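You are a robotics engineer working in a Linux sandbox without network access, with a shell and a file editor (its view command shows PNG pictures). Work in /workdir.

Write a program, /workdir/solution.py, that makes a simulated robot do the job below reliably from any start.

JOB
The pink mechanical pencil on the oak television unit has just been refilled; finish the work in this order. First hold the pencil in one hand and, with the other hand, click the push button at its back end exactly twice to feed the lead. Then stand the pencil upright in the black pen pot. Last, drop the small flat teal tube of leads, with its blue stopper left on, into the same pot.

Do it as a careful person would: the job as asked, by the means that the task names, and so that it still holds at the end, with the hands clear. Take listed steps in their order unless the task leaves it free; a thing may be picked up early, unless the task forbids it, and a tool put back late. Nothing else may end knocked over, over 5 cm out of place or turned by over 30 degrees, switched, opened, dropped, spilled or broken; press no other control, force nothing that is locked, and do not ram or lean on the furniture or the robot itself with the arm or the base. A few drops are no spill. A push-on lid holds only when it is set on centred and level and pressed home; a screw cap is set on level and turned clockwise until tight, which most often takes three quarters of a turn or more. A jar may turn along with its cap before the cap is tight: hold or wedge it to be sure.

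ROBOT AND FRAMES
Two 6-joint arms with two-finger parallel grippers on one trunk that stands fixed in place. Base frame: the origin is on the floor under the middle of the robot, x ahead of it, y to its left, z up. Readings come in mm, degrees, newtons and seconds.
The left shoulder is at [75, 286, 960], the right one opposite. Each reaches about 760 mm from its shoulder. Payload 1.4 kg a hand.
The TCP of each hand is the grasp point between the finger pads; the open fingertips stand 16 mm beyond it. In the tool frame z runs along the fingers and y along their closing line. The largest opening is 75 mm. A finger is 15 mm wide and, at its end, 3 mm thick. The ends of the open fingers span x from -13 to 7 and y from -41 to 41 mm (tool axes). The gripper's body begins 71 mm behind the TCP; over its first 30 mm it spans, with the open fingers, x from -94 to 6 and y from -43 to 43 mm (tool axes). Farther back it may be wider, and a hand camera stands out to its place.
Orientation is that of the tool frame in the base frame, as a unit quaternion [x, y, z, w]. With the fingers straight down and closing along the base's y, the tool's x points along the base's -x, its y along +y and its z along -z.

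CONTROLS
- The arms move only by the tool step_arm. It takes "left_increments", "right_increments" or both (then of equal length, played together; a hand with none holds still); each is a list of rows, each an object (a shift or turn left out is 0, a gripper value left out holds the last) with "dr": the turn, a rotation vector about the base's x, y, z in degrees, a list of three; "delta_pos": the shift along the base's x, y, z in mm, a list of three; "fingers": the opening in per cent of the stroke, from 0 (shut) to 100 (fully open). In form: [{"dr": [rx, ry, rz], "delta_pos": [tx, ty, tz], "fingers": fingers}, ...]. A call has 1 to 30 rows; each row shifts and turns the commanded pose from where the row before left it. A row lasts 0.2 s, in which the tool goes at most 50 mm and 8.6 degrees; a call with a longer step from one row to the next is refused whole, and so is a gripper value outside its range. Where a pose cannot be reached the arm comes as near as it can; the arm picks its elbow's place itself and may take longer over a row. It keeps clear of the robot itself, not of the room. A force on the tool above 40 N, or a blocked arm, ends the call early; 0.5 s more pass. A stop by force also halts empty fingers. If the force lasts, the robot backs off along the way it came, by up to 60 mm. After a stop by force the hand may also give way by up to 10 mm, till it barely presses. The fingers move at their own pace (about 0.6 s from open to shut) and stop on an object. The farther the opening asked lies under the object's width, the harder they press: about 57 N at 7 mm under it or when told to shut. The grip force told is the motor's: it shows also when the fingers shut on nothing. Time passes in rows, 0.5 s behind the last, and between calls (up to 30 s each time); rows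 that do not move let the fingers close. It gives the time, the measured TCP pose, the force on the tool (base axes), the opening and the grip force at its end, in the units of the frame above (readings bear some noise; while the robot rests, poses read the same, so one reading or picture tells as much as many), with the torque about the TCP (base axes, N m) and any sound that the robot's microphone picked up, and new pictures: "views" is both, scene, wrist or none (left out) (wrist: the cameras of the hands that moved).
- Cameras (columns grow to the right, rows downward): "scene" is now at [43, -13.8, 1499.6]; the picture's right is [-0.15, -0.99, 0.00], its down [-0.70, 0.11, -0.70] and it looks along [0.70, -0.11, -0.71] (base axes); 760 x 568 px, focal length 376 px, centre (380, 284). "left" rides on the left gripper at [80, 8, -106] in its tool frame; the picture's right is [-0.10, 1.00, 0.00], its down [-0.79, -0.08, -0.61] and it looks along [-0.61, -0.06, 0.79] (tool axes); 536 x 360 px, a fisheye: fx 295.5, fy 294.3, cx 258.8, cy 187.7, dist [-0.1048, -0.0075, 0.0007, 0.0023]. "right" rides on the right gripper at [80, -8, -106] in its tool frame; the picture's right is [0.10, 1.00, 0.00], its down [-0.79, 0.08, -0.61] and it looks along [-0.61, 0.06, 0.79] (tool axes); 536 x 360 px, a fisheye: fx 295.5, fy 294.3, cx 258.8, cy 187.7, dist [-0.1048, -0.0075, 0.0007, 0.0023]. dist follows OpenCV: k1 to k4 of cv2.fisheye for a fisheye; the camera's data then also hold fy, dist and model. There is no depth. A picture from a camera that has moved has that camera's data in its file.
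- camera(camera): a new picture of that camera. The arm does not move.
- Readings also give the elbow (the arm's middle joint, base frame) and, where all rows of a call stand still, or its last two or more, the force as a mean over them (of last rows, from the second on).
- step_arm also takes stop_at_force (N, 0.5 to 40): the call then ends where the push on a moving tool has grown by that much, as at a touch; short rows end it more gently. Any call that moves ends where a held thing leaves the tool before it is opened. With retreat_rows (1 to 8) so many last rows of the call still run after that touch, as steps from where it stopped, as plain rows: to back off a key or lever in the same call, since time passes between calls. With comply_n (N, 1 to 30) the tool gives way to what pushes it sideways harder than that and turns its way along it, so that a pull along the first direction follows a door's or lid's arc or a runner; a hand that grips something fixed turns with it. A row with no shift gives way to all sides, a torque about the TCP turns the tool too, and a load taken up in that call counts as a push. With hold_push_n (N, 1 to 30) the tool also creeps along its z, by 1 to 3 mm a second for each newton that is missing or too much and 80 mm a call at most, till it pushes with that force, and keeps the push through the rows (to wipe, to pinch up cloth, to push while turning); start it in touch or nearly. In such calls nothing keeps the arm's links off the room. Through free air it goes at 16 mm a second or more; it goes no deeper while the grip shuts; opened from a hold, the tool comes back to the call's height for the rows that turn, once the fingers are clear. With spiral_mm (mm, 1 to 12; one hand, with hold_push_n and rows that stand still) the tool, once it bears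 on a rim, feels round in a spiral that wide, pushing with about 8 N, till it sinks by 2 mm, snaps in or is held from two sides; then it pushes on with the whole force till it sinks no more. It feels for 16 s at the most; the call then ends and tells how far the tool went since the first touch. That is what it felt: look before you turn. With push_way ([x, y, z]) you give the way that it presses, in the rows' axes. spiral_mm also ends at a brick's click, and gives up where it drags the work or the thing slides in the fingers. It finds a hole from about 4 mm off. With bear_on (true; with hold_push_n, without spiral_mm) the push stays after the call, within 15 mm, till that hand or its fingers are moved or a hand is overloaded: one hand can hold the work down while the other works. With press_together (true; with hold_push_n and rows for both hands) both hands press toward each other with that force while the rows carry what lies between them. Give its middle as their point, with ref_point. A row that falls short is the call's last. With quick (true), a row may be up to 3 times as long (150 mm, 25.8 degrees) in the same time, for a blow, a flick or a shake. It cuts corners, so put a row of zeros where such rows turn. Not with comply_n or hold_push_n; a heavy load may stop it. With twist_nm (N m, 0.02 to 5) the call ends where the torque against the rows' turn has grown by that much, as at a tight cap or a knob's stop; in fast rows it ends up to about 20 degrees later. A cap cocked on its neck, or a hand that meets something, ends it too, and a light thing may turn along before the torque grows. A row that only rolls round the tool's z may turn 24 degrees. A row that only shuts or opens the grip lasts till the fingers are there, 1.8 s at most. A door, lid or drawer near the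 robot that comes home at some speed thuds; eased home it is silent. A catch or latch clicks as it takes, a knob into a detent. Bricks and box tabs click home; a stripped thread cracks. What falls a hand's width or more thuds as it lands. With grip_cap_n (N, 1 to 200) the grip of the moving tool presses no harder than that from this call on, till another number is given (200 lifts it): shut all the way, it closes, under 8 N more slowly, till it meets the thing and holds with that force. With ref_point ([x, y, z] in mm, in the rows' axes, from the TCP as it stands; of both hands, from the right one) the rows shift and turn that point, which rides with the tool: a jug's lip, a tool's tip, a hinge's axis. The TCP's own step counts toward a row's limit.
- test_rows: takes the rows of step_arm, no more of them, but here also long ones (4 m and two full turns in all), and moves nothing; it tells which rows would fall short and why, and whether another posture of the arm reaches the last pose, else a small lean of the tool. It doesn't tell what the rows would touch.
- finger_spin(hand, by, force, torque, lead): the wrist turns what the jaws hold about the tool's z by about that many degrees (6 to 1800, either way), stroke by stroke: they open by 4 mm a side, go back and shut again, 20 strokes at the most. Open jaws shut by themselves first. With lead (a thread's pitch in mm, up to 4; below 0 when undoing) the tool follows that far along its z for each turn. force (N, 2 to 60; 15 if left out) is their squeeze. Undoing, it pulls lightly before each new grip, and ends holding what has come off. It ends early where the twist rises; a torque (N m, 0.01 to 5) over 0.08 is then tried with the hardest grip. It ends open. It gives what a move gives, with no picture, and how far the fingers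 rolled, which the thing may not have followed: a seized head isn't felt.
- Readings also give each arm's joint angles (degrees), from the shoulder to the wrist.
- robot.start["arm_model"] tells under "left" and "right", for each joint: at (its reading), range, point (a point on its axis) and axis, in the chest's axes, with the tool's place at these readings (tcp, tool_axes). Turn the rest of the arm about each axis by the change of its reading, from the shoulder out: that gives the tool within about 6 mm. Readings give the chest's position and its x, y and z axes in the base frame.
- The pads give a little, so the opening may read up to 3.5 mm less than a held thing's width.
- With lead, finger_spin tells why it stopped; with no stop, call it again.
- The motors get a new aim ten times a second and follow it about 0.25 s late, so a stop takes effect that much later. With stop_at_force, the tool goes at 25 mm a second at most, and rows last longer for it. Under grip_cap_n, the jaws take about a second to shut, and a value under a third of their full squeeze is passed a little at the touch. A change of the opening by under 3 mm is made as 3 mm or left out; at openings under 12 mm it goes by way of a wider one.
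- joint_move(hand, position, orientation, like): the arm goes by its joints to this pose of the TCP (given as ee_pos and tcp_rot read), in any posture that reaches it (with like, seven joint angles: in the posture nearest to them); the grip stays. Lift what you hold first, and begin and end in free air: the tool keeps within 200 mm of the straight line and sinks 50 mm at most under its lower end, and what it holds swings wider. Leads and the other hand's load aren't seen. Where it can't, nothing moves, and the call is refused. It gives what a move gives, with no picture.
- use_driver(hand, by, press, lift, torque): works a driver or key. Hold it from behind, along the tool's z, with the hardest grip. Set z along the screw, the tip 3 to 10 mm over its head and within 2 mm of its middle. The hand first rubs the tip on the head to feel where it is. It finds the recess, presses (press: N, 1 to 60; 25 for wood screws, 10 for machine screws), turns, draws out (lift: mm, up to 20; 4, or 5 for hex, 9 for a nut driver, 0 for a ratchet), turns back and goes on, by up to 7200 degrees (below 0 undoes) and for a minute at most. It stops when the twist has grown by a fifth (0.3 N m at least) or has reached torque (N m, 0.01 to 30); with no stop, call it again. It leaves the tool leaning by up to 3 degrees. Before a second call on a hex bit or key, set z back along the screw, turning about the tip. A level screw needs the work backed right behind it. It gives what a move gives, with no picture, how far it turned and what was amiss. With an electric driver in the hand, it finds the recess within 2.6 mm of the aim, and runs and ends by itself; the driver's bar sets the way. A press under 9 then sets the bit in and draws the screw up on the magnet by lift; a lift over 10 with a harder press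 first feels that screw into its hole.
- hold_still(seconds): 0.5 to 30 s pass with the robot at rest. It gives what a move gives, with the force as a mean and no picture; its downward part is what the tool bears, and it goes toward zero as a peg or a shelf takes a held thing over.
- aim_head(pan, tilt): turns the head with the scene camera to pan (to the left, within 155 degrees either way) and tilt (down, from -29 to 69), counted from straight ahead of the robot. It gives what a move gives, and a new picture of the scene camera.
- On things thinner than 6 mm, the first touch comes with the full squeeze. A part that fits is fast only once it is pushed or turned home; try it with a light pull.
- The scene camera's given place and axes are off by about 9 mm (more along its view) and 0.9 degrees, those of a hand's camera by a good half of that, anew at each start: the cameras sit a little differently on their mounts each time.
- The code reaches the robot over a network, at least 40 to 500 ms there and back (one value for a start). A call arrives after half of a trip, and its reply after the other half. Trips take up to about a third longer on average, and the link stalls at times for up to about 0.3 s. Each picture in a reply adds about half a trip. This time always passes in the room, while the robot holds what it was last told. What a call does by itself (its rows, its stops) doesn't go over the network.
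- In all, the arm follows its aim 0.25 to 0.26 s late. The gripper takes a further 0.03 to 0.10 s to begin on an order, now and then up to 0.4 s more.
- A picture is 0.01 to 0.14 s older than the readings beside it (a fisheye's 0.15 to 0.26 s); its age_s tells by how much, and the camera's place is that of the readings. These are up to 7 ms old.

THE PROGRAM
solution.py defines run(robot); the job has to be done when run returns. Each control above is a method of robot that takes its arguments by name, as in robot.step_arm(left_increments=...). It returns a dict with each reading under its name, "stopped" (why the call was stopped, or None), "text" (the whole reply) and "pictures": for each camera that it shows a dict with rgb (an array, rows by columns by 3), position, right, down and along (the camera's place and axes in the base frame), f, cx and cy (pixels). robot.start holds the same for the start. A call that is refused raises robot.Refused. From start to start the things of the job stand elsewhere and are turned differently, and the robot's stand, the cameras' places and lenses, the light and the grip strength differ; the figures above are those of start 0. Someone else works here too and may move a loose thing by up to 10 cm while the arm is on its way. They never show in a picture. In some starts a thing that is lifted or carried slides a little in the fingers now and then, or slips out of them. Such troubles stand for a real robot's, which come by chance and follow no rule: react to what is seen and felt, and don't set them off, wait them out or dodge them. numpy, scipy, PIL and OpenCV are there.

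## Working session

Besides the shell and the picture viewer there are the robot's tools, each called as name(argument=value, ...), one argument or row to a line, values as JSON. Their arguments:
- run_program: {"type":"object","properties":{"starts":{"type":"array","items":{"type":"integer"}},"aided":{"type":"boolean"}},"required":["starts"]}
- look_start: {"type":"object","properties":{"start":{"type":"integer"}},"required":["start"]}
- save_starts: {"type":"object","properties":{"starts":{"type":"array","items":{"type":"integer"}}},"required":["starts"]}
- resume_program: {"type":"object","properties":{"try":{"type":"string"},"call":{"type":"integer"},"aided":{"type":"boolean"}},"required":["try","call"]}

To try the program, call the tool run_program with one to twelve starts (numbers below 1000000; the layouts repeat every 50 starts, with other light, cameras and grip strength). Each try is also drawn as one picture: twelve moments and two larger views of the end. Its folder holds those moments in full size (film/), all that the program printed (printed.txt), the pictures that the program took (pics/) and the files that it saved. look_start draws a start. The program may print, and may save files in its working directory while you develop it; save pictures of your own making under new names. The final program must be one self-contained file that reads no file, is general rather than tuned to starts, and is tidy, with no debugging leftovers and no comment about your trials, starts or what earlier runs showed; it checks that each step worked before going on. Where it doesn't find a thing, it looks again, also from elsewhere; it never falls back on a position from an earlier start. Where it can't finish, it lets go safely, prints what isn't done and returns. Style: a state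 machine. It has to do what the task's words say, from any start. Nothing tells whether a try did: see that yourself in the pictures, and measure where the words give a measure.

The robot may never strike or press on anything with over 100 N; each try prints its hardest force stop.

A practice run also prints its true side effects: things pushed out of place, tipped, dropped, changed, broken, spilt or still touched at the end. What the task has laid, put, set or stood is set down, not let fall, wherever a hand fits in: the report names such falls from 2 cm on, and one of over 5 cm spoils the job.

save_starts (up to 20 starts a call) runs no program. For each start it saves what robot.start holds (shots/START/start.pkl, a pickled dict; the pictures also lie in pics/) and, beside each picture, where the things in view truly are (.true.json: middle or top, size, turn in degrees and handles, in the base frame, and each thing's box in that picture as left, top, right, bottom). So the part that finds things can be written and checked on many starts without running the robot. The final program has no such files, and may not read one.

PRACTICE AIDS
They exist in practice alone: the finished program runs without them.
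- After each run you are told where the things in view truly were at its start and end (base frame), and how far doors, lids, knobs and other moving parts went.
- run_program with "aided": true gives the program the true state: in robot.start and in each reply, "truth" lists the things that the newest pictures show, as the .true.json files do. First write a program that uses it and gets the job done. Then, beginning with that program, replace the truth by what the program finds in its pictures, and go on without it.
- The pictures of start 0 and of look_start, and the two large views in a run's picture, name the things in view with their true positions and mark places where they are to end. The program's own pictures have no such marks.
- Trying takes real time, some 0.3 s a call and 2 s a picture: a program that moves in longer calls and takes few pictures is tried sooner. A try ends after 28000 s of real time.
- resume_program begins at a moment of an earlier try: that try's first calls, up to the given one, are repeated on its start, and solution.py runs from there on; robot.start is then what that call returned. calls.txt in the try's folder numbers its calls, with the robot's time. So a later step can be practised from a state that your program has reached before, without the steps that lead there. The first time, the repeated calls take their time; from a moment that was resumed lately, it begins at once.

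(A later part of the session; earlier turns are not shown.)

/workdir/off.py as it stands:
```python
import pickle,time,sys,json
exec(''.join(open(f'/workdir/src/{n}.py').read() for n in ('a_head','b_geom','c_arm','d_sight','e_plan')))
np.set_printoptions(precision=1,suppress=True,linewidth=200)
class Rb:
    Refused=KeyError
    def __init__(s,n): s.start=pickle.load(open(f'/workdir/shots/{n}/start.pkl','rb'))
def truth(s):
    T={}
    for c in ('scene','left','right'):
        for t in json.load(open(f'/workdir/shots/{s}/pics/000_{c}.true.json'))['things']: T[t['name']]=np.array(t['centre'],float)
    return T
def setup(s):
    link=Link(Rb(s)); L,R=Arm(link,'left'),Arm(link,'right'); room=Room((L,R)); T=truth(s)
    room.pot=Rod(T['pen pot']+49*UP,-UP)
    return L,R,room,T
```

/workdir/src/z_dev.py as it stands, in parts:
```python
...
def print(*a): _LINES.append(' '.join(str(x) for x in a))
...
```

```bash
cd /workdir && cat src/f_job.py
```

```text
# ----------------------------------------------------------------------------------- the job

class Job:
    """The state machine.  Each state is a method that returns the next state."""

    PARKED = {"left": np.array([-30.0, 25, 100, 35, 90, 0]),
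              "right": np.array([-30.0, -5, 110, 60, 90, 0])}
    WAITING = np.array([8.0, 28, 100, 35, 90, 0])       # the right hand, loaded, over the top
    LOOKOUT = np.array([30.0, 10, 105, 55, 90, 0])
    MEETING = np.array([485.0, -35, 850])               # where both hands work on the pencil
    MOST_STEPS = 90

    def __init__(self, robot):
        self.link = Link(robot)
        self.left, self.right = self.arms = Arm(self.link, "left"), Arm(self.link, "right")
        self.room = Room(self.arms)
        self.top_view = None
        self.handled = set()
        self.setbacks_in_a_row = 0

    def run(self):
        state = self.survey
        for _ in range(self.MOST_STEPS):
            try:
                state = state()
            except Trouble as trouble:
                print(f"Setback: {trouble}.")
                self.setbacks_in_a_row += 1
                state = self.recover
            if state is None or self.setbacks_in_a_row > 6:
                break
        self.finish()

    def holder(self):
        return next((arm for arm in self.arms if arm.held), None)

    def hands_for(self, kind):
        """Both arms, first the one that is to work with this thing."""
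        return (self.right, self.left) if kind is PENCIL else (self.left, self.right)

    def due(self):
        """The thing that is to go into the pot next."""
        return next((kind for kind in (PENCIL, TUBE) if kind not in self.room.potted), None)

    # ---- moving and looking

    def travel(self, arm, goal, opening=None):
        """Go to a pose or a posture, round whatever is in the way."""
        joints = arm.solve(goal) if isinstance(goal, Pose) else goal
        if arm.leeway(joints) < 0:
            raise Trouble(f"the {arm.side} arm cannot reach there")
        if np.abs(joints - arm.joints()).max() > 2:
            for stop in self.room.route(arm, joints):
                arm.swing(stop, opening)
        elif opening is not None:
            arm.set_fingers(opening)

    def park(self, arm):
        loaded_right = arm is self.right and arm.held
        self.travel(arm, self.WAITING if loaded_right else self.PARKED[arm.side])

    def rise(self, arm):
        """Lift the hand until it is well clear of the top and of the pot."""
        for _ in range(5):
            points = arm.outline(arm.pose())
            near_pot = self.room.pot and self.room.pot_clearance(points) < 20
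            if points[:, 2].min() > TOP_Z + 55 and not near_pot:
                break
            arm.swing(raised(arm.joints(), 5))

    def look(self, camera):
        return View(self.link.picture(camera))

    def check_hold(self, arm):
        """Measure how the held thing lies in the fingers now; gives the view that showed it."""
        view, held = self.look(arm.side), arm.held
        seen = locate(view, held.kind, Guess.gripped(held.rod, arm.pose()), leniency=1.4)
        if seen is None:
            raise Trouble(f"the {held.kind.name} does not show in the {arm.side} hand")
        held.rod = seen.into(arm.pose())
        return view

    def overviews(self):
        """Views of the top from ever new places, each with the error of its camera's height."""
        self.link.call("aim_head", pan=5, tilt=55)
        self.top_view = self.look("scene")
        yield self.top_view, 3
        if self.handled and self.room.pot and not self.holder():
            yield self.look_into_pot(), 12
        for arm in self.arms:
            if not arm.held:
                self.travel(arm, self.LOOKOUT)
                yield self.look(arm.side), 12
                self.park(arm)
        for pan, tilt in ((30, 50), (-25, 62)):
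            self.link.call("aim_head", pan=pan, tilt=tilt)
            yield self.look("scene"), 3

    def touch_down(self, arm):
        """Lower the hand until it, or what it holds, rests lightly on something."""
        for _ in range(12):
            height = arm.pose().place[2]
            arm.push(-4 * UP)
            if height - arm.pose().place[2] < 1.3 and -arm.trailing()[2] > 1.3 * arm.slack() + 2:
                return
        raise Trouble(f"the {arm.side} hand finds nothing to rest on")

    def watch_pot(self):
        """Note where the pot stands now, unless an arm hides it; someone may have moved it."""
        if seen := locate(self.look("scene"), POT, Guess.standing(3)):
            self.room.place_pot(seen)

    def spot(self, arm, kind):
        """Where the hand's own camera sees the thing that it is about to take."""
        seen = locate(self.look(arm.side), kind, Guess.lying(12))
        if seen is None:
            raise Trouble(f"the {kind.name} does not show under the hand")
        if seen.agrees(self.room.lying[kind], 55):
            arm.offset = seen.at(40) - self.room.lying[kind].at(40)
        self.room.lying[kind] = seen.shifted(-arm.offset)
        return seen

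    def plan_pick(self, kind):
        """The arm that is to take the thing, the other arm, and the grasp."""
        for arm, other in itertools.permutations(self.hands_for(kind)):
            if grasp := self.room.find_grasp(arm, self.room.lying[kind], grasps(kind)):
                return arm, other, grasp
        raise Trouble(f"neither hand can take the {kind.name} where it lies")

    def pick(self, arm, grasp, expected):
        kind = grasp.kind
        arm.slide(grasp.pose(expected).shifted(24 * UP), pace=8)
        rod = self.spot(arm, kind)
        if not rod.agrees(expected, 25):
            raise Trouble(f"the {kind.name} is not where it was")
        arm.slide(grasp.pose(rod).shifted(9 * UP), pace=8)
        self.touch_down(arm)
        seen = locate(self.look(arm.side), kind, Guess.near(rod, 12, 0.1))
        if seen is None or abs(seen.into(arm.pose()).at(grasp.mark)[1]) > grasp.opening() / 2 - 3:
            raise Trouble(f"the {kind.name} is not between the fingers")
        arm.push(-3 * UP, opening=19)
        arm.set_fingers(0)
        if not EMPTY < arm.gap() < 15:
            raise Trouble(f"the fingers did not shut on the {kind.name}")
        mark = seen.mark_of(arm.pose().outer([-2, 0, 13]))
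        way = grasp.facing * slant(grasp.tilt)
        arm.held = Held(kind, Rod.through(np.array([-2.0, 0, 12]), mark, way))
        del self.room.lying[kind]
        self.handled.add(kind)
        self.setbacks_in_a_row = 0
        arm.slide(arm.pose().shifted(22 * UP), pace=6, within=8)
        arm.swing(raised(arm.joints(), 6))
        self.check_hold(arm)

    def let_go(self, arm, opening):
        arm.held = None
        arm.set_fingers(opening)

    def laying_poses(self, arm):
        """Poses that lay what the hand holds on a free place, with the axis it then has."""
        held = arm.held
        tilt = np.clip(held.tilt(), -36, 36)
        for rod in self.room.free_places(self.top_view, held.kind):
            pose = Pose.putting(held.rod.at(held.kind.length / 2), rod.at(held.kind.length / 2),
                                aligning(slant(tilt), held.facing() * rod.way, -UP))
            pose = pose.shifted(UP * (TOP_Z + 22 - arm.outline(pose)[:, 2].min()))
            if arm.leeway(arm.solve(pose)) > 12 and self.room.pot_clearance(arm.outline(pose)) > 25:
                yield pose, rod

    def lay_down(self, arm):
        """Lay the held thing down, best where the hand that is to use it takes it easily."""
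        kind = arm.held.kind
        easy = [grasp for grasp in grasps(kind) if grasp.awkwardness() < 2]
        options = list(self.laying_poses(arm))
        if not options:
            raise Trouble(f"there is no free place for the {kind.name}")
        pose = next((pose for pose, rod in options
                     if self.room.find_grasp(self.hands_for(kind)[0], rod, easy)), options[0][0])
        self.travel(arm, raised(arm.solve(pose), 5))
        arm.slide(pose, pace=8)
        self.touch_down(arm)
        self.let_go(arm, 28)
        arm.swing(raised(arm.joints(), 10))

    def hold_out(self, way, fingers):
        """The right hand holds the pencil out this way, high enough over the pot; gives its axis."""
        arm, held = self.right, self.right.held
        self.watch_pot()
        lift = np.clip(170 - np.linalg.norm((self.room.pot.end - self.MEETING)[:2]), 0, 50)
        self.travel(arm, Pose.putting(held.rod.at(74), self.MEETING + lift * UP,
                                      aligning(held.rod.way, way, fingers)))
        self.check_hold(arm)
        pencil = held.rod.out_of(arm.pose())
        if not held.offers_button() or angle_between(pencil.way, way) > 15:
            raise Trouble("the pencil has slid in the right hand")
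        return pencil

    def offered_pencil(self, expected, error):
        seen = locate(self.look("left"), PENCIL, Guess.near(expected, error, 0.1))
        if seen is None:
            raise Trouble("the left hand does not see the pencil in the right one")
        return seen

    def close_in(self, pose_for, pencil, within):
        """Steer the left hand by its camera to a pose that is given relative to the pencil."""
        for _ in range(4):
            self.left.slide(pose_for(pencil), pace=8, within=2)
            pencil = self.offered_pencil(pencil, 10)
            if np.linalg.norm(pose_for(pencil).place - self.left.pose().place) < within:
                return pencil
        raise Trouble("the left hand does not come to rest at the pencil")

    def find_pot(self, swerve=0, steepest=55):
        """Measure the pot with the left hand's camera; gives the view and the pot as seen."""
        arm, room, nearest = self.left, self.room, 300
        for _ in range(3):
            self.travel(arm, room.pot_lookout(arm, nearest, swerve, steepest))
            view = self.check_hold(arm) if arm.held else self.look("left")
            seen = locate(view, POT, Guess.standing(12))
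            if seen is None:
                nearest += 70
                continue
            moved = np.linalg.norm((seen.end - room.pot.end)[:2])
            room.place_pot(seen)
            if moved < 45:
                return view, seen
        raise Trouble("the pot is not where it was")

    def look_into_pot(self):
        """Look from several sides, since one thing may hide the other; gives the last view."""
        self.room.potted = set()
        for swerve, steepest in ((0, 55), (-25, 76), (25, 76)):
            view, _ = self.find_pot(swerve, steepest)
            self.room.note_contents(view)
            if self.room.potted >= self.handled:
                break
        return view

    def enter_pot(self, plan_entry):
        """Bring the held thing over the pot, dip it in, check that it is in, and lower it."""
        arm, room = self.left, self.room
        _, seen = self.find_pot()
        self.travel(arm, plan_entry(arm).poised(arm.held, room.pot, 25))
        self.check_hold(arm)
        entry = plan_entry(arm)         # anew, as the thing may have slid on the way
        self.travel(arm, entry.poised(arm.held, room.pot, 25))
        arm.slide(entry.poised(arm.held, room.pot, -12), pace=8)
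        seen = locate(self.look("left"), POT, Guess.near(seen, 12, 0.04), leniency=2.5)
        if seen is None or np.linalg.norm(seen.end - room.pot.end) > 30:
            raise Trouble("the pot does not show under the hand")
        room.place_pot(seen)
        goal = entry.pose(arm.held, room.pot)
        if arm.held.kind is PENCIL:     # its clip must get past the rim first
            arm.slide(goal.shifted(10 * unit(entry.way * [1, 1, 0]) + 10 * UP), pace=6, within=6)
        arm.slide(goal, pace=5, within=6)

    def leave_pot(self):
        arm = self.left
        way = arm.held.facing() * arm.held.rod.out_of(arm.pose()).way
        self.let_go(arm, AJAR)
        arm.slide(arm.pose().backed(15).shifted(-20 * way), pace=6, within=10)
        arm.slide(arm.pose().backed(70).shifted(15 * UP), within=20)

    # ---- the states

    def survey(self):
        """With the hands out of the way, find the pot and the thing that is due."""
        for arm in self.arms:
            self.park(arm)
        room, pot = self.room, None
        room.lying = {}
        for number, (view, error) in enumerate(self.overviews()):
            if not pot and (pot := locate(view, POT, Guess.standing(error))):
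                room.place_pot(pot)
            if pot and number >= self.setbacks_in_a_row // 2:      # a view may have misled
                room.note_lying(view, error, self.handled)
            if pot and (self.holder() or self.due() is None or self.due() in room.lying):
                return self.choose
        raise Trouble(f"the {self.due().name if pot else POT.name} is nowhere to be seen")

    def choose(self):
        arm = self.holder()
        if arm is None:
            return self.due() and self.fetch
        held, clicked = arm.held, self.link.clicks_heard >= CLICKS
        if self.setbacks_in_a_row > 2:
            return self.put_back
        if held.kind is TUBE:
            return self.drop_tube if arm is self.left and held.tilt() > -8 else self.put_back
        if arm is self.left:
            return self.stand_pencil if clicked and held.mark() < 35 else self.put_back
        if not held.offers_button():
            return self.put_back
        return self.hand_over if clicked else self.click

    def fetch(self):
        """Pick up what is due; where its hand cannot take it as it lies, first move it."""
        kind = self.due()
        for _ in range(5):
            arm, other, grasp = self.plan_pick(kind)
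            expected = self.room.lying[kind].shifted(arm.offset)
            self.park(other)
            self.travel(arm, grasp.overlook(expected), grasp.opening())
            self.watch_pot()
            seen = self.spot(arm, kind)
            if seen.agrees(expected, 40) and self.room.find_grasp(arm, self.room.lying[kind], [grasp]):
                self.pick(arm, grasp, seen)
                return self.choose
        raise Trouble(f"the hand does not come to rest over the {kind.name}")

    def put_back(self):
        self.lay_down(self.holder())
        return self.survey

    def click(self):
        """Hold the pencil out, button first, and press that with the side of the left fingers."""
        left = self.left

        def pressing(pencil, distance=16):
            axes = aligning(heading(90, 8), pencil.way, heading(-90, -45))
            return Pose.putting([-8, 9, -10], pencil.at(-distance), axes)

        pencil = self.hold_out(heading(0), heading(90, -45))
        self.travel(left, pressing(pencil, 45).backed(55), opening=0)
        pencil = self.offered_pencil(pencil, 22)
        misses = 0
        while self.link.clicks_heard < CLICKS:
            pencil = self.close_in(pressing, pencil, within=4.5)
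            misses += not self.press(pencil.way)
            if misses > 2:
                raise Trouble("the button does not click")
            pencil = self.offered_pencil(pencil, 14)
        left.slide(left.pose().backed(150), within=20)
        return self.hand_over

    def press(self, way):
        """Push until the button has clicked and gone home, then let it up again."""
        left, right = self.left, self.right
        heard, ready = self.link.clicks_heard, left.pose()
        apart = (right.pose().place - ready.place) @ way
        left.push(36 * way)
        for _ in range(6):
            closed = apart - (right.pose().place - left.pose().place) @ way
            if self.link.clicks_heard > heard or closed > 42:
                break
            left.push(12 * way)
        if self.link.clicks_heard > heard:
            left.push(14 * way)
        left.push(ready.place - 6 * way - left.forward(left.aim).place, pace=8, settle=3)
        return self.link.clicks_heard > heard

    def hand_over(self):
        """The left hand takes the pencil by its collar, so that it can stand it point down."""
        left, right = self.left, self.right
        held = Held(PENCIL, Rod.through(np.array([-2.5, 0, 4]), 19, slant(47)))

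        def taking(pencil, distance=0):
            axes = aligning(held.rod.way, pencil.way, heading(32, 4))
            return Pose.putting(held.rod.at(25), pencil.at(25), axes).backed(distance)

        pencil = self.hold_out(heading(-55, -29), heading(91, -56))
        self.travel(left, taking(pencil, 85), opening=36)
        pencil = self.offered_pencil(pencil, 22)
        pencil = self.close_in(lambda rod: taking(rod, 45), pencil, within=8)
        self.close_in(taking, pencil, within=4)
        left.set_fingers(0)
        if not EMPTY < left.gap() < 15:
            raise Trouble("the left fingers did not shut on the pencil")
        left.held = held
        self.setbacks_in_a_row = 0
        self.let_go(right, 36)
        right.slide(right.pose().backed(60), within=10)
        self.check_hold(left)
        self.park(right)
        return self.stand_pencil

    def stand_pencil(self):
        self.enter_pot(self.room.pencil_entry)
        self.touch_down(self.left)
        self.left.relax()
        self.leave_pot()
        return self.check_pot

    def drop_tube(self):
        self.enter_pot(self.room.tube_entry)
        self.leave_pot()
        return self.check_pot

    def check_pot(self):
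        self.look_into_pot()
        return self.due() and self.survey

    def recover(self):
        """Get the hands clear after a setback; the survey then shows how things stand."""
        for arm in self.arms:
            if arm.held and arm.gap() < EMPTY:
                arm.held = None
        for arm in self.arms:
            if not arm.held:
                with contextlib.suppress(Trouble):
                    arm.set_fingers(max(arm.gap(), 28))
                    arm.slide(arm.pose().backed(25), within=15)
            self.rise(arm)
        return self.survey

    def finish(self):
        """Leave the hands empty and clear, and tell how far the job got."""
        for arm in self.arms:
            with contextlib.suppress(Trouble):
                self.rise(arm)
                if arm.held:
                    self.lay_down(arm)
                self.park(arm)
        clicks = self.link.clicks_heard
        missing = [f"the {kind.name} is not in the pot" for kind in (PENCIL, TUBE)
                   if kind not in self.room.potted]
        if clicks != CLICKS:
            missing.insert(0, f"the button has clicked {clicks} times instead of {CLICKS}")
        print(f"Not done: {'; '.join(missing)}." if missing else "The job is done.")


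def run(robot):
    Job(robot).run()
```

```bash
cd /workdir && cat src/z_dev.py; cat ed.py sm.sh lg.py lean.py jumps.py
```

```text
# ---- development layer
import pickle, time, traceback, builtins
_LINES=[]
def print(*a): _LINES.append(' '.join(str(x) for x in a))
np.set_printoptions(precision=1, suppress=True, linewidth=220)
_LOG=[]; _T={}; _job=[None]
_locate=locate
def _truth_rod(kind):
    try:
        if kind is PENCIL:
            b=np.array(_T['pink pencil button']['handles'][0],float); c=np.array(_T['mechanical pencil']['centre'],float); return c,78,unit(c-b)
        if kind is TUBE: return np.array(_T['lead tube']['centre'],float),39.5,None
        return np.array(_T['pen pot']['centre'],float),49,None
    except KeyError: return None
def _locate_logged(view,kind,guess,leniency=1.0):
    _locate_logged.last=(np.zeros(1),None)
    r=_locate(view,kind,guess,leniency); j=_job[0]
    s=f'    see#{view.number} {view.name} {kind.name} {np.round(np.sort(_locate_logged.last[0])[::-1]*100).astype(int)}'
    if r:
        s+=f' end {r.end} way {np.round(r.way*100).astype(int)}'
        t=_truth_rod(kind)
        if t: s+=f' err {r.at(t[1])-t[0]}'
        if view.name!='scene': h=r.into(view.tool); s+=f' tool {h.end} {np.round(h.way*100).astype(int)}'
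    else: s+=' NONE'
    print(s); _LOG[view.number]['fits'].append((kind.name,(guess.rod.end,guess.rod.way,guess.shift,guess.swing,guess.axes),leniency,None if r is None else (r.end,r.way)))
    return r
locate=_locate_logged
_patch=patch_in_pot
def patch_in_pot(view,kind,pot):
    a=_patch(view,kind,pot); print(f'    patch#{view.number} {kind.name} {a:.0f}'); return a
def _look(self,camera):
    p=self.link.picture(camera); v=View(p); v.number=len(_LOG); v.name=camera
    v.tool={a.side:a.pose() for a in self.arms}.get(camera)
    _LOG.append(dict(cam=camera,pic=p,tool=None if v.tool is None else (v.tool.place,v.tool.axes),truth=dict(_T),state=_state[0],fits=[]))
    return v
Job.look=_look
_state=['']
def _wrap(cls,name,show):
    f=getattr(cls,name)
    def g(self,*a,**k):
        if show=='state': _state[0]=name; print(f'== {name} t={self.link.readings["time_s"]} clicks {self.link.clicks_heard}')
        r=f(self,*a,**k)
        if show=='arm': print(f'  {name} {self.side} at {self.pose().place} trail {self.trailing()} gap {self.gap()} q {np.round(self.joints()).astype(int)}'+(f' btn {_T["pink pencil button"]["now"]} heard {self.link.clicks_heard}' if _state[0]=='click' and 'pink pencil button' in _T else ''))
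        if show=='ret': print(f'  {name} ->',{k:v for k,v in vars(r).items() if k!='kind'} if hasattr(r,'__dict__') else (len(r) if isinstance(r,list) else r))
        return r
    setattr(cls,name,g)
for n in STATES: _wrap(Job,n,'state')
for n in ('slide','swing','push','set_fingers'): _wrap(Arm,n,'arm')
for n in ('find_grasp','find_entry'): _wrap(Room,n,'ret')
_call=Link.call
def _call_logged(self,c,**k):
    o=_call(self,c,**k)
    for l in o['text'].split('\n'):
        if not l.startswith(('time_s','left_','right_','chest','head','left joints','right joints','taken')) and l.strip(): print('   !!',l[:200])
    for t in o.get('truth',[]):
        _T[t['name']]=t
    return o
Link.call=_call_logged
def run(robot):
    for t in robot.start.get('truth',[]): _T[t['name']]=t
    job=_job[0]=Job(robot)
    try: job.run()
    finally:
        print('TRUTH',{k:(v['centre'],v.get('tilt')) for k,v in _T.items() if k in ('mechanical pencil','lead tube','lead tube cap','pen pot')})
        print('END t',job.link.readings['time_s'],'clicks',job.link.clicks_heard)
        pickle.dump(_LOG,open('log.pkl','wb')); open('log.txt','w').write('\n'.join(_LINES)+'\n')
        builtins.print('\n'.join(l[:130] for l in _LINES if l.startswith(('Setback','Not done','The job','END')))[-500:])
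def sub(path,*pairs):
    s=open('/workdir/src/'+path).read()
    for a,b in pairs:
        assert s.count(a)==1,(path,a,s.count(a))
        s=s.replace(a,b)
    open('/workdir/src/'+path,'w').write(s)
#!/bin/bash
# summary of runs: sm.sh first last
cd /workdir/runs
for d in $(ls | awk -F_ -v a=$1 -v b=$2 '$1+0>=a && $1+0<=b'); do f=$d/log.txt; [ -f $f ] || f=$d/printed.txt; echo "--- $d: $(grep -E '^==' $f | awk '{printf "%s ", $2}' | sed 's/choose //g')"; grep -E 'Setback|!!|Not done|END|TRUTH|Error' $f | grep -v 'heard: click$' | cut -c1-220; done
from vis import *
def load(run): return pickle.load(open(f'/workdir/runs/{run}/log.pkl','rb'))
KINDS={k.name:k for k in (PENCIL,TUBE,POT)}
def pic(run,i,sc=1.0,fits=True,L=None):
    e=(L or load(run))[i]; v=View(e['pic']); im=None
    im=draw(e['pic'],v,None,None,sc)
    if fits:
        for n,g,l,r in e['fits']:
            if r: draw(e['pic'],v,KINDS[n],Rod(*r),sc,im)
    cv2.putText(im,f"{run} #{i} {e['state']}",(5,15),0,0.5,(0,255,255),1); return im
if __name__=='__main__':
    cols,sc=int(sys.argv[1]),float(sys.argv[2]); ims=[]
    for a in sys.argv[3:]:
        run,idx=a.split(':'); L=load(run)
        ims+=[pic(run,int(i),sc,L=L) for i in idx.split(',')]
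    mont(ims,cols)
from lg import *
import glob,os
def f(v): return '('+','.join(str(int(round(x))) for x in v)+')'
for run in sorted(os.path.basename(d) for a in sys.argv[1:] for d in glob.glob(f'/workdir/runs/{a}*')):
    try: L=load(run)
    except Exception: continue
    rows=[]
    for i,e in enumerate(L):
        if e['state'] in('stand_pencil','check_pot','drop_tube') and 'pink pencil button' in e['truth']:
            T=e['truth']; p=T['mechanical pencil']; pot=np.array(T['pen pot']['centre']); b=np.array(T['pink pencil button']['handles'][0],float); c=np.array(p['centre'],float); w=unit(c-b)
            tip=b+139*w
            if np.linalg.norm((tip-pot)[:2])<60: rows.append((e['state'],f"{p.get('tilt')} btn{f((b-pot)[:2])} tip{f(tip-pot+[0,0,49])}",pot))
    a=[r for r in rows if r[0]=='stand_pencil']; b=[r for r in rows if r[0]!='stand_pencil']
    if a and b: print(run,a[-1][1],'|',b[0][1],'|',b[-1][1],'pot moved',f((b[-1][2]-a[-1][2])[:2]))
from lg import *
import glob,os
np.set_printoptions(precision=0,suppress=True)
for run in sorted(os.path.basename(d) for a in sys.argv[1:] for d in glob.glob(f'/workdir/runs/{a}*')):
    L=load(run); out=''
    for n in ('mechanical pencil','lead tube','pen pot'):
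        prev=None
        for i,e in enumerate(L):
            if n not in e['truth']: continue
            c=np.array(e['truth'][n]['centre'])
            if prev is not None and abs(c[2]-prev[2])<2 and (c[2]<720 or n=='pen pot') and np.linalg.norm(c-prev)>7: out+=f' {n}#{i} {e["state"]} {c-prev}'
            prev=c
    # in-hand changes
    last={}
    for i,e in enumerate(L):
        for n,g,l,r in e['fits']:
            if r and l==1.4:
                P=Pose(*e['tool']); h=Rod(*r).into(P); k=(n,e['cam']); m=h.mark_of(np.array([-2,0,10.])); t=np.degrees(np.arcsin(h.way[2]))
                if k in last and (abs(m-last[k][0])>4 or abs(t-last[k][1])>6): out+=f' HOLD {k}#{i} {m-last[k][0]:.0f}mm {t-last[k][1]:.0f}deg'
                last[k]=(m,t)
    if out: print(run,out)
```

```bash
cd /workdir && cat runs/02[3-8]*/log.txt | grep '!!' | sed 's/[0-9.]\+/N/g' | sort | uniq -c | sort -rn | head -20; grep -n -A28 '== fetch' runs/028_*104*/log.txt | sed -n '30,110p' | cut -c1-200; ls runs | tail -20
```

```text
     44    !! heard: click
      2    !! heard: pop
      1    !! heard: snap
--
109:== fetch t=216.8 clicks 2
110-  find_grasp -> {'mark': 53, 'facing': -1, 'yaw': 0, 'tilt': 10, 'roll': 0}
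111-  swing left at [557.7 121.8 822.7] trail [-1.3 -2.6 -8.9] gap 27.9 q [ 12  63  47  68  81 103]
112-    see#26 scene pen pot [13 13 10  9  9  8] NONE
113-    see#27 left tube of leads [78 78 78 45 45 45] end [560.2  69.  708.5] way [  2 100   1] err [11.1 -5.5 -4. ] tool [ 33.3  -1.8 121.4] [-98  -3 -18]
114-  find_grasp -> {'mark': 53, 'facing': -1, 'yaw': 0, 'tilt': 10, 'roll': 0}
115-  slide left at [561.4 122.7 748.1] trail [-2.5  0.9 -7.3] gap 27.9 q [ 12  70  49  58  80 101]
116-    see#28 left tube of leads [83 83 83 47 46 46] end [557.8  71.  712.7] way [  2 100   1] err [ 8.7 -3.5 -0. ] tool [45.1  2.5 43.7] [-98   0 -18]
117-  slide left at [562.7 123.  739.1] trail [-2.1  1.6 -5.3] gap 27.9 q [ 12  71  51  55  80 101]
118-  push left at [563.6 123.  738.9] trail [-3.   1.6 -9.1] gap 27.9 q [ 12  71  51  55  80 101]
119-  push left at [564.3 122.7 736.8] trail [ -3.7   1.9 -11. ] gap 27.9 q [ 12  71  51  55  80 101]
120-  push left at [564.7 122.4 734.7] trail [ -4.2   2.2 -12.9] gap 27.9 q [ 12  71  51  55  80 101]
121-  push left at [564.7 122.4 734.4] trail [ -4.2   2.2 -16.6] gap 27.9 q [ 12  71  51  55  80 101]
122-    see#29 left tube of leads [78 78 78 78 78 78] end [556.7  71.4 710.5] way [  6 100   4] err [ 9.1 -3.2 -1.1] tool [46.2  7.5 32.3] [-98  -4 -21]
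123-  push left at [564.5 121.9 734.2] trail [ -4.    2.7 -19.4] gap 19.0 q [ 12  71  51  55  80 100]
124-  set_fingers left at [565.1 121.  734.7] trail [ -4.6   3.6 -19.9] gap 0.0 q [ 12  72  51  55  80 100]
125-Setback: the fingers did not shut on the tube of leads.
126-== recover t=248.2 clicks 2
127-  set_fingers left at [564.9 120.2 736.1] trail [ -4.4   4.4 -21.3] gap 28.1 q [ 12  71  51  55  80 100]
128-  slide left at [563.  124.6 759.9] trail [2.  0.8 6.4] gap 28.1 q [ 12  69  51  58  80 100]
129-  swing left at [575.5 121.8 802.4] trail [3.2 0.4 7.2] gap 28.1 q [ 12  64  50  59  80 100]
130-  set_fingers right at [ 290.2 -433.6  975.5] trail [-1.7 -0.5 -1.2] gap 36.4 q [-30  -6 110  60  90   0]
131-  slide right at [ 284.5 -429.3 1002.5] trail [-0.6 -1.5  1.7] gap 36.4 q [-30  -7 105  67  90   0]
132-== survey t=259.2 clicks 2
133-  swing left at [415.9 502.6 869.5] trail [-2.8  3.9  1.6] gap 28.1 q [-30  25  99  36  90   0]
134-  swing right at [ 291.9 -432.9  975.1] trail [ 0.5 -1.4 -5.9] gap 36.4 q [-30  -5 110  60  90   0]
135-    see#30 scene pen pot [33 33 33 33  7  6] end [685.4 276.3 806.4] way [   1    0 -100] err [ 4.  -9.8 -1.6]
136-    see#30 scene tube of leads [28 11 11 11 11 11] end [563.3  61.1 713.7] way [  2 100   0] err [  6.2 -12.4   0.7]
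137-== choose t=267.8 clicks 2
138:== fetch t=267.8 clicks 2
139-  find_grasp -> {'mark': 53, 'facing': -1, 'yaw': 0, 'tilt': 20, 'roll': 0}
140-  swing left at [567.2 142.9 814.2] trail [-2.  -0.7 -4.4] gap 28.1 q [ 7 65 48 64 70 96]
141-    see#31 scene pen pot [14 14 14 12  9  9] NONE
142-    see#32 left tube of leads [77 77 77 42 42 42] end [565.5  68.2 708.6] way [  7 100   0] err [10.4 -5.4 -4.4] tool [ 34.4   1.3 124.7] [-94  -6 -34]
143-  find_grasp -> {'mark': 53, 'facing': -1, 'yaw': 0, 'tilt': 20, 'roll': 0}
144-  slide left at [570.  123.5 748.8] trail [-1.8  1.1 -3.5] gap 28.1 q [ 9 76 42 60 70 95]
145-    see#33 left tube of leads [85 85 85 46 46 45] end [563.7  68.5 711.4] way [  7 100   2] err [ 8.6 -5.1 -0.7] tool [39.2  2.3 54. ] [-93   0 -36]
146-  slide left at [570.9 124.  740.6] trail [-4.4  2.4 -7.3] gap 28.1 q [ 9 76 43 59 70 95]
147-  push left at [571.  123.8 738.7] trail [-4.5  2.6 -9.4] gap 28.1 q [ 9 76 44 58 70 95]
148-  push left at [571.3 123.9 734.8] trail [-4.8  2.5 -9.5] gap 28.1 q [ 9 77 42 58 70 95]
149-  push left at [571.8 123.1 734.3] trail [ -5.3   3.3 -13. ] gap 28.1 q [ 9 77 42 58 70 95]
150-    see#34 left tube of leads [83 83 83 83 83 83] end [563.   68.7 708.8] way [ 9 99  6] err [ 8.7 -5.  -1.7] tool [42.8  5.1 42.7] [-92  -2 -40]
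151-  push left at [572.4 122.9 734.5] trail [ -5.9   3.5 -16.2] gap 19.0 q [ 9 77 42 58 70 95]
152-  set_fingers left at [574.  122.  734.7] trail [ -7.5   4.4 -16.4] gap 0.0 q [ 9 78 42 58 70 95]
153-Setback: the fingers did not shut on the tube of leads.
154-== recover t=299.2 clicks 2
155-  set_fingers left at [573.9 122.2 734.2] trail [ -7.4   4.2 -15.9] gap 28.1 q [ 9 77 42 58 70 95]
156-  slide left at [573.1 129.6 757.5] trail [1.6 2.2 5.7] gap 28.1 q [ 8 75 42 61 70 94]
157-  swing left at [590.2 126.1 799.8] trail [1.4 2.1 5.6] gap 28.1 q [ 8 71 41 61 70 94]
158-  set_fingers right at [ 291.2 -432.5  973.4] trail [ 1.2 -1.8 -4.2] gap 36.4 q [-30  -5 110  60  90   0]
159-  slide right at [ 285.7 -428.5  999.5] trail [-0.4 -0.9  2.7] gap 36.4 q [-30  -7 106  66  90   0]
160-== survey t=309.4 clicks 2
161-  swing left at [413.8 502.4 869.3] trail [-2.6  3.   0.4] gap 28.1 q [-30  25  99  36  90   0]
162-  swing right at [ 291.5 -433.6  974.6] trail [ 0.1 -2.  -4.8] gap 36.4 q [-30  -6 110  60  90   0]
163-    see#35 scene pen pot [32 32 32 32  7  6] end [685.5 276.3 806.2] way [   1    0 -100] err [ 4.1 -9.8 -1.8]
164-  swing left at [575.6 279.7 902.1] trail [-1.6 -0.1 -7.8] gap 28.1 q [ 2 34 83 28 90  0]
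165-    see#36 left pen pot [60 60 60 60 31 28] end [689.8 275.2 820.2] way [   6    1 -100] err [ 11.  -10.3  12.3] tool [-45.7  -0.2 133. ] [53  2 85]
166-    see#36 left pencil [67 67 67 67 44 44] end [684.4 312.5 863.1] way [  0 -17 -99] err [ 11.5 -10.9  12.3] tool [-65.3  36.6  93.9] [ 57 -17  81]
--
171:== fetch t=322.6 clicks 2
172-  find_grasp -> {'mark': 53, 'facing': -1, 'yaw': 0, 'tilt': 10, 'roll': 5}
173-  swing left at [572.9 123.9 817.6] trail [-0.9 -1.3 -2.7] gap 28.1 q [ 12  62  49  61  82 100]
174-    see#37 scene pen pot [15 13 10  9  8  7] NONE
175-    see#38 left tube of leads [82 82 82 46 45 45] end [571.2  65.7 712.6] way [  3 100   2] err [11.6 -6.8  0.4] tool [ 40.2   8.9 112.8] [-98   0 -18]
176-  find_grasp -> {'mark': 53, 'facing': -1, 'yaw': 0, 'tilt': 10, 'roll': 5}
177-  slide left at [567.9 120.3 747.3] trail [ 4.  -0.6 11.5] gap 28.1 q [ 12  68  55  51  81 100]
178-    see#39 left tube of leads [86 86 86 48 48 46] end [568.8  66.6 715.5] way [  2 100   2] err [ 8.8 -6.   3.4] tool [47.6 -0.4 40.4] [-98   1 -19]
179-  slide left at [569.1 120.2 739.7] trail [1.7 0.1 6.1] gap 28.1 q [ 12  68  57  49  81 101]
180-  push left at [570.9 120.3 739.7] trail [-0.1 -0.   2.1] gap 28.1 q [ 12  68  57  48  81 101]
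181-  push left at [571.7 119.3 739.2] trail [-0.9  1.  -1.4] gap 28.1 q [ 12  68  57  48  81 101]
182-  push left at [573.  118.9 739.1] trail [-2.2  1.4 -5.3] gap 28.1 q [ 12  68  57  47  81 101]
183-  push left at [573.3 118.3 737.2] trail [-2.5  2.  -7.4] gap 28.1 q [ 12  68  57  47  81 101]
184-  push left at [574.1 118.6 737. ] trail [ -3.3   1.7 -11.2] gap 28.1 q [ 12  68  57  47  81 101]
185-  push left at [574.5 118.6 736.5] trail [ -3.7   1.7 -14.7] gap 28.1 q [ 12  68  57  47  81 101]
186-    see#40 left tube of leads [78 78 78 78 78 78] end [568.5  66.5 709.9] way [  6 100   8] err [ 9.  -5.2 -0. ] tool [46.8  7.8 34.7] [-97  -5 -25]
187-  push left at [576.3 117.5 736.1] trail [ -5.5   2.8 -17.3] gap 19.0 q [ 12  68  57  46  81 101]
188-  set_fingers left at [576.3 117.2 730.3] trail [ -5.5   3.1 -11.5] gap 0.0 q [ 12  69  57  45  81 101]
189-Setback: the fingers did not shut on the tube of leads.
190-== recover t=355.8 clicks 2
191-  set_fingers left at [584.6 116.7 731.9] trail [-13.8   3.6 -13.1] gap 27.9 q [ 12  69  57  43  81 102]
023_start315
024_start312
025_start313
026_start314
027_start312
027_start313
027_start314
027_start315
027_start316
027_start318
028_start104
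028_start312
028_start314
028_start316
028_start317
028_start319
028_start320
028_start321
029_start317
030_start315
```

```bash
cd /workdir && cat vis.py t17.py t16.py | head -120; python3 - <<'P'
import json,glob
f=sorted(glob.glob('/workdir/shots/17/pics/*scene*.true.json'))
print(open(f[0]).read()[:3000])
P
```

```text
import pickle,time,sys
exec(''.join(open(f'/workdir/src/{n}.py').read() for n in ('a_head','b_geom','c_arm','d_sight')))
np.set_printoptions(precision=2,suppress=True,linewidth=200)
def draw(p,view,kind,rod,sc=2,im=None):
    if im is None: im=cv2.resize(cv2.cvtColor(p['rgb'],cv2.COLOR_RGB2BGR),None,fx=sc,fy=sc,interpolation=cv2.INTER_CUBIC)
    if rod is None: return im
    s=unit(np.cross(rod.way,view.camera.place-rod.end)); F=np.array([rod.way,s,np.cross(s,rod.way)])
    for e in kind.edges:
        pts=(e.inside+e.outside)/2 if kind is not POT or e.colour=='black' else e.inside
        for u in view.pixels(rod.end+pts@F): cv2.circle(im,tuple(np.round(((u+0.5)*sc-0.5)*8).astype(int).tolist()),7,(0,255,0),-1,cv2.LINE_AA,3)
    return im
def mont(ims,cols,out='/workdir/v/a.png'):
    H=max(i.shape[0] for i in ims);W=max(i.shape[1] for i in ims)
    ims=[cv2.copyMakeBorder(i,0,H-i.shape[0],0,W-i.shape[1],0) for i in ims]
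    while len(ims)%cols: ims.append(np.zeros_like(ims[0]))
    cv2.imwrite(out,np.vstack([np.hstack(ims[i:i+cols]) for i in range(0,len(ims),cols)]))
def crop(im,view,pts,sc,size=(480,480)):
    c=view.pixels(np.array(pts,float)).mean(0)*sc
    return cv2.getRectSubPix(im,size,tuple(map(float,c)))
from lg import *
import glob,os
rows=[]
for d in sorted(glob.glob('/workdir/runs/0[12]*/log.pkl')):
    run=d.split('/')[-2]
    if run<'016': continue
    for i,e in enumerate(load(run)[:45]):
        F={n:r for n,g,l,r in e['fits']}
        if e['state']!='check_pot' or not F.get('pen pot'): continue
        T=e['truth']; inside=np.linalg.norm((np.array(T['lead tube']['centre'])-T['pen pot']['centre'])[:2])<40
        v=View(e['pic']); pot=Rod(F['pen pot'][0],-UP)
        sm=cv2.GaussianBlur(e['pic']['rgb'].astype(np.float32),(0,0),1.2); R,G,B=np.log(sm+8).transpose(2,0,1)
        m=cv2.fillConvexPoly(np.zeros(R.shape,np.uint8),pot_outline(v,pot),1)>0
        sm=cv2.GaussianBlur(e['pic']['rgb'].astype(np.float32),(0,0),0.7); r,g,b=np.log(sm+8).transpose(2,0,1)
        px=(np.linalg.norm(pot.at(49)-v.camera.place)/v.focal[0])**2
        rows.append((run,i,inside,[patch_in_pot(v,TUBE,pot)]+[(x[m]>t).sum()*px for x,t in ((g-r,.12),(g-r,.16),(g-r,.2),(G-R,.1),(G-R,.14),(g+b-2*r,.3),(g+b-2*r,.4))]))
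for ins in (False,True):
    A=np.array([r[3] for r in rows if r[2]==ins]); print(ins,len(A))
    for q in ((50,90,100) if not ins else (0,5,25,50)): print('  ',q,np.percentile(A,q,axis=0).round())
print([(r[0],r[1],np.round(r[3]).astype(int).tolist()) for r in rows if not r[2] and r[3][2]>10])
from off import *
for s in (6,8,17,19,24,31,33,35,41,14):
    L,R,room,T=setup(s)
    tube=Rod.through(T['lead tube'],39.5,heading(90)); tube.end[2]=TOP_Z+3
    print(s,'d',(room.pot.end-T['lead tube'])[:2])
    for arm in (L,R):
        best={}
        for g in grasps(TUBE):
            hand=hand_points(g.opening()); r=min(room.pot_clearance(g.pose(tube).outer(hand)),room.pot_clearance(g.overlook(tube).outer(hand)))
            if r>8: best.setdefault(abs(g.yaw),[]).append((g.awkwardness()+(max(27-r,0)/7)**2,r,g))
        out=[]
        for y in sorted(best):
            o=next((o for o in sorted(best[y],key=lambda o:o[0]) if o[2].within_reach(arm,tube,8)),None)
            if o: g=o[2]; out.append(f'({g.facing},{g.yaw},{g.tilt},{g.roll}) r{o[1]:.0f} c{o[0]:.1f}')
        print('   ',arm.side[0],' '.join(out))
{"time_s": 0.0, "things": [{"name": "mechanical pencil", "centre": [550.0, -161.0, 716.0], "size": [13.0, 11.0, 122.0], "yaw": 0.0, "tilt": 90, "foot_top_z": [708.0, 723.0], "box": [359, 304, 402, 315]}, {"name": "pen pot", "centre": [601.0, 105.0, 759.0], "size": [80.0, 80.0, 98.0], "yaw": -2.0, "tilt": 0, "foot_top_z": [710.0, 808.0], "box": [273, 286, 292, 304]}, {"name": "lead tube", "centre": [550.0, 14.0, 713.0], "size": [12.0, 6.0, 71.0], "yaw": 0.0, "tilt": 90, "foot_top_z": [710.0, 716.0], "box": [311, 320, 327, 328]}]}
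```

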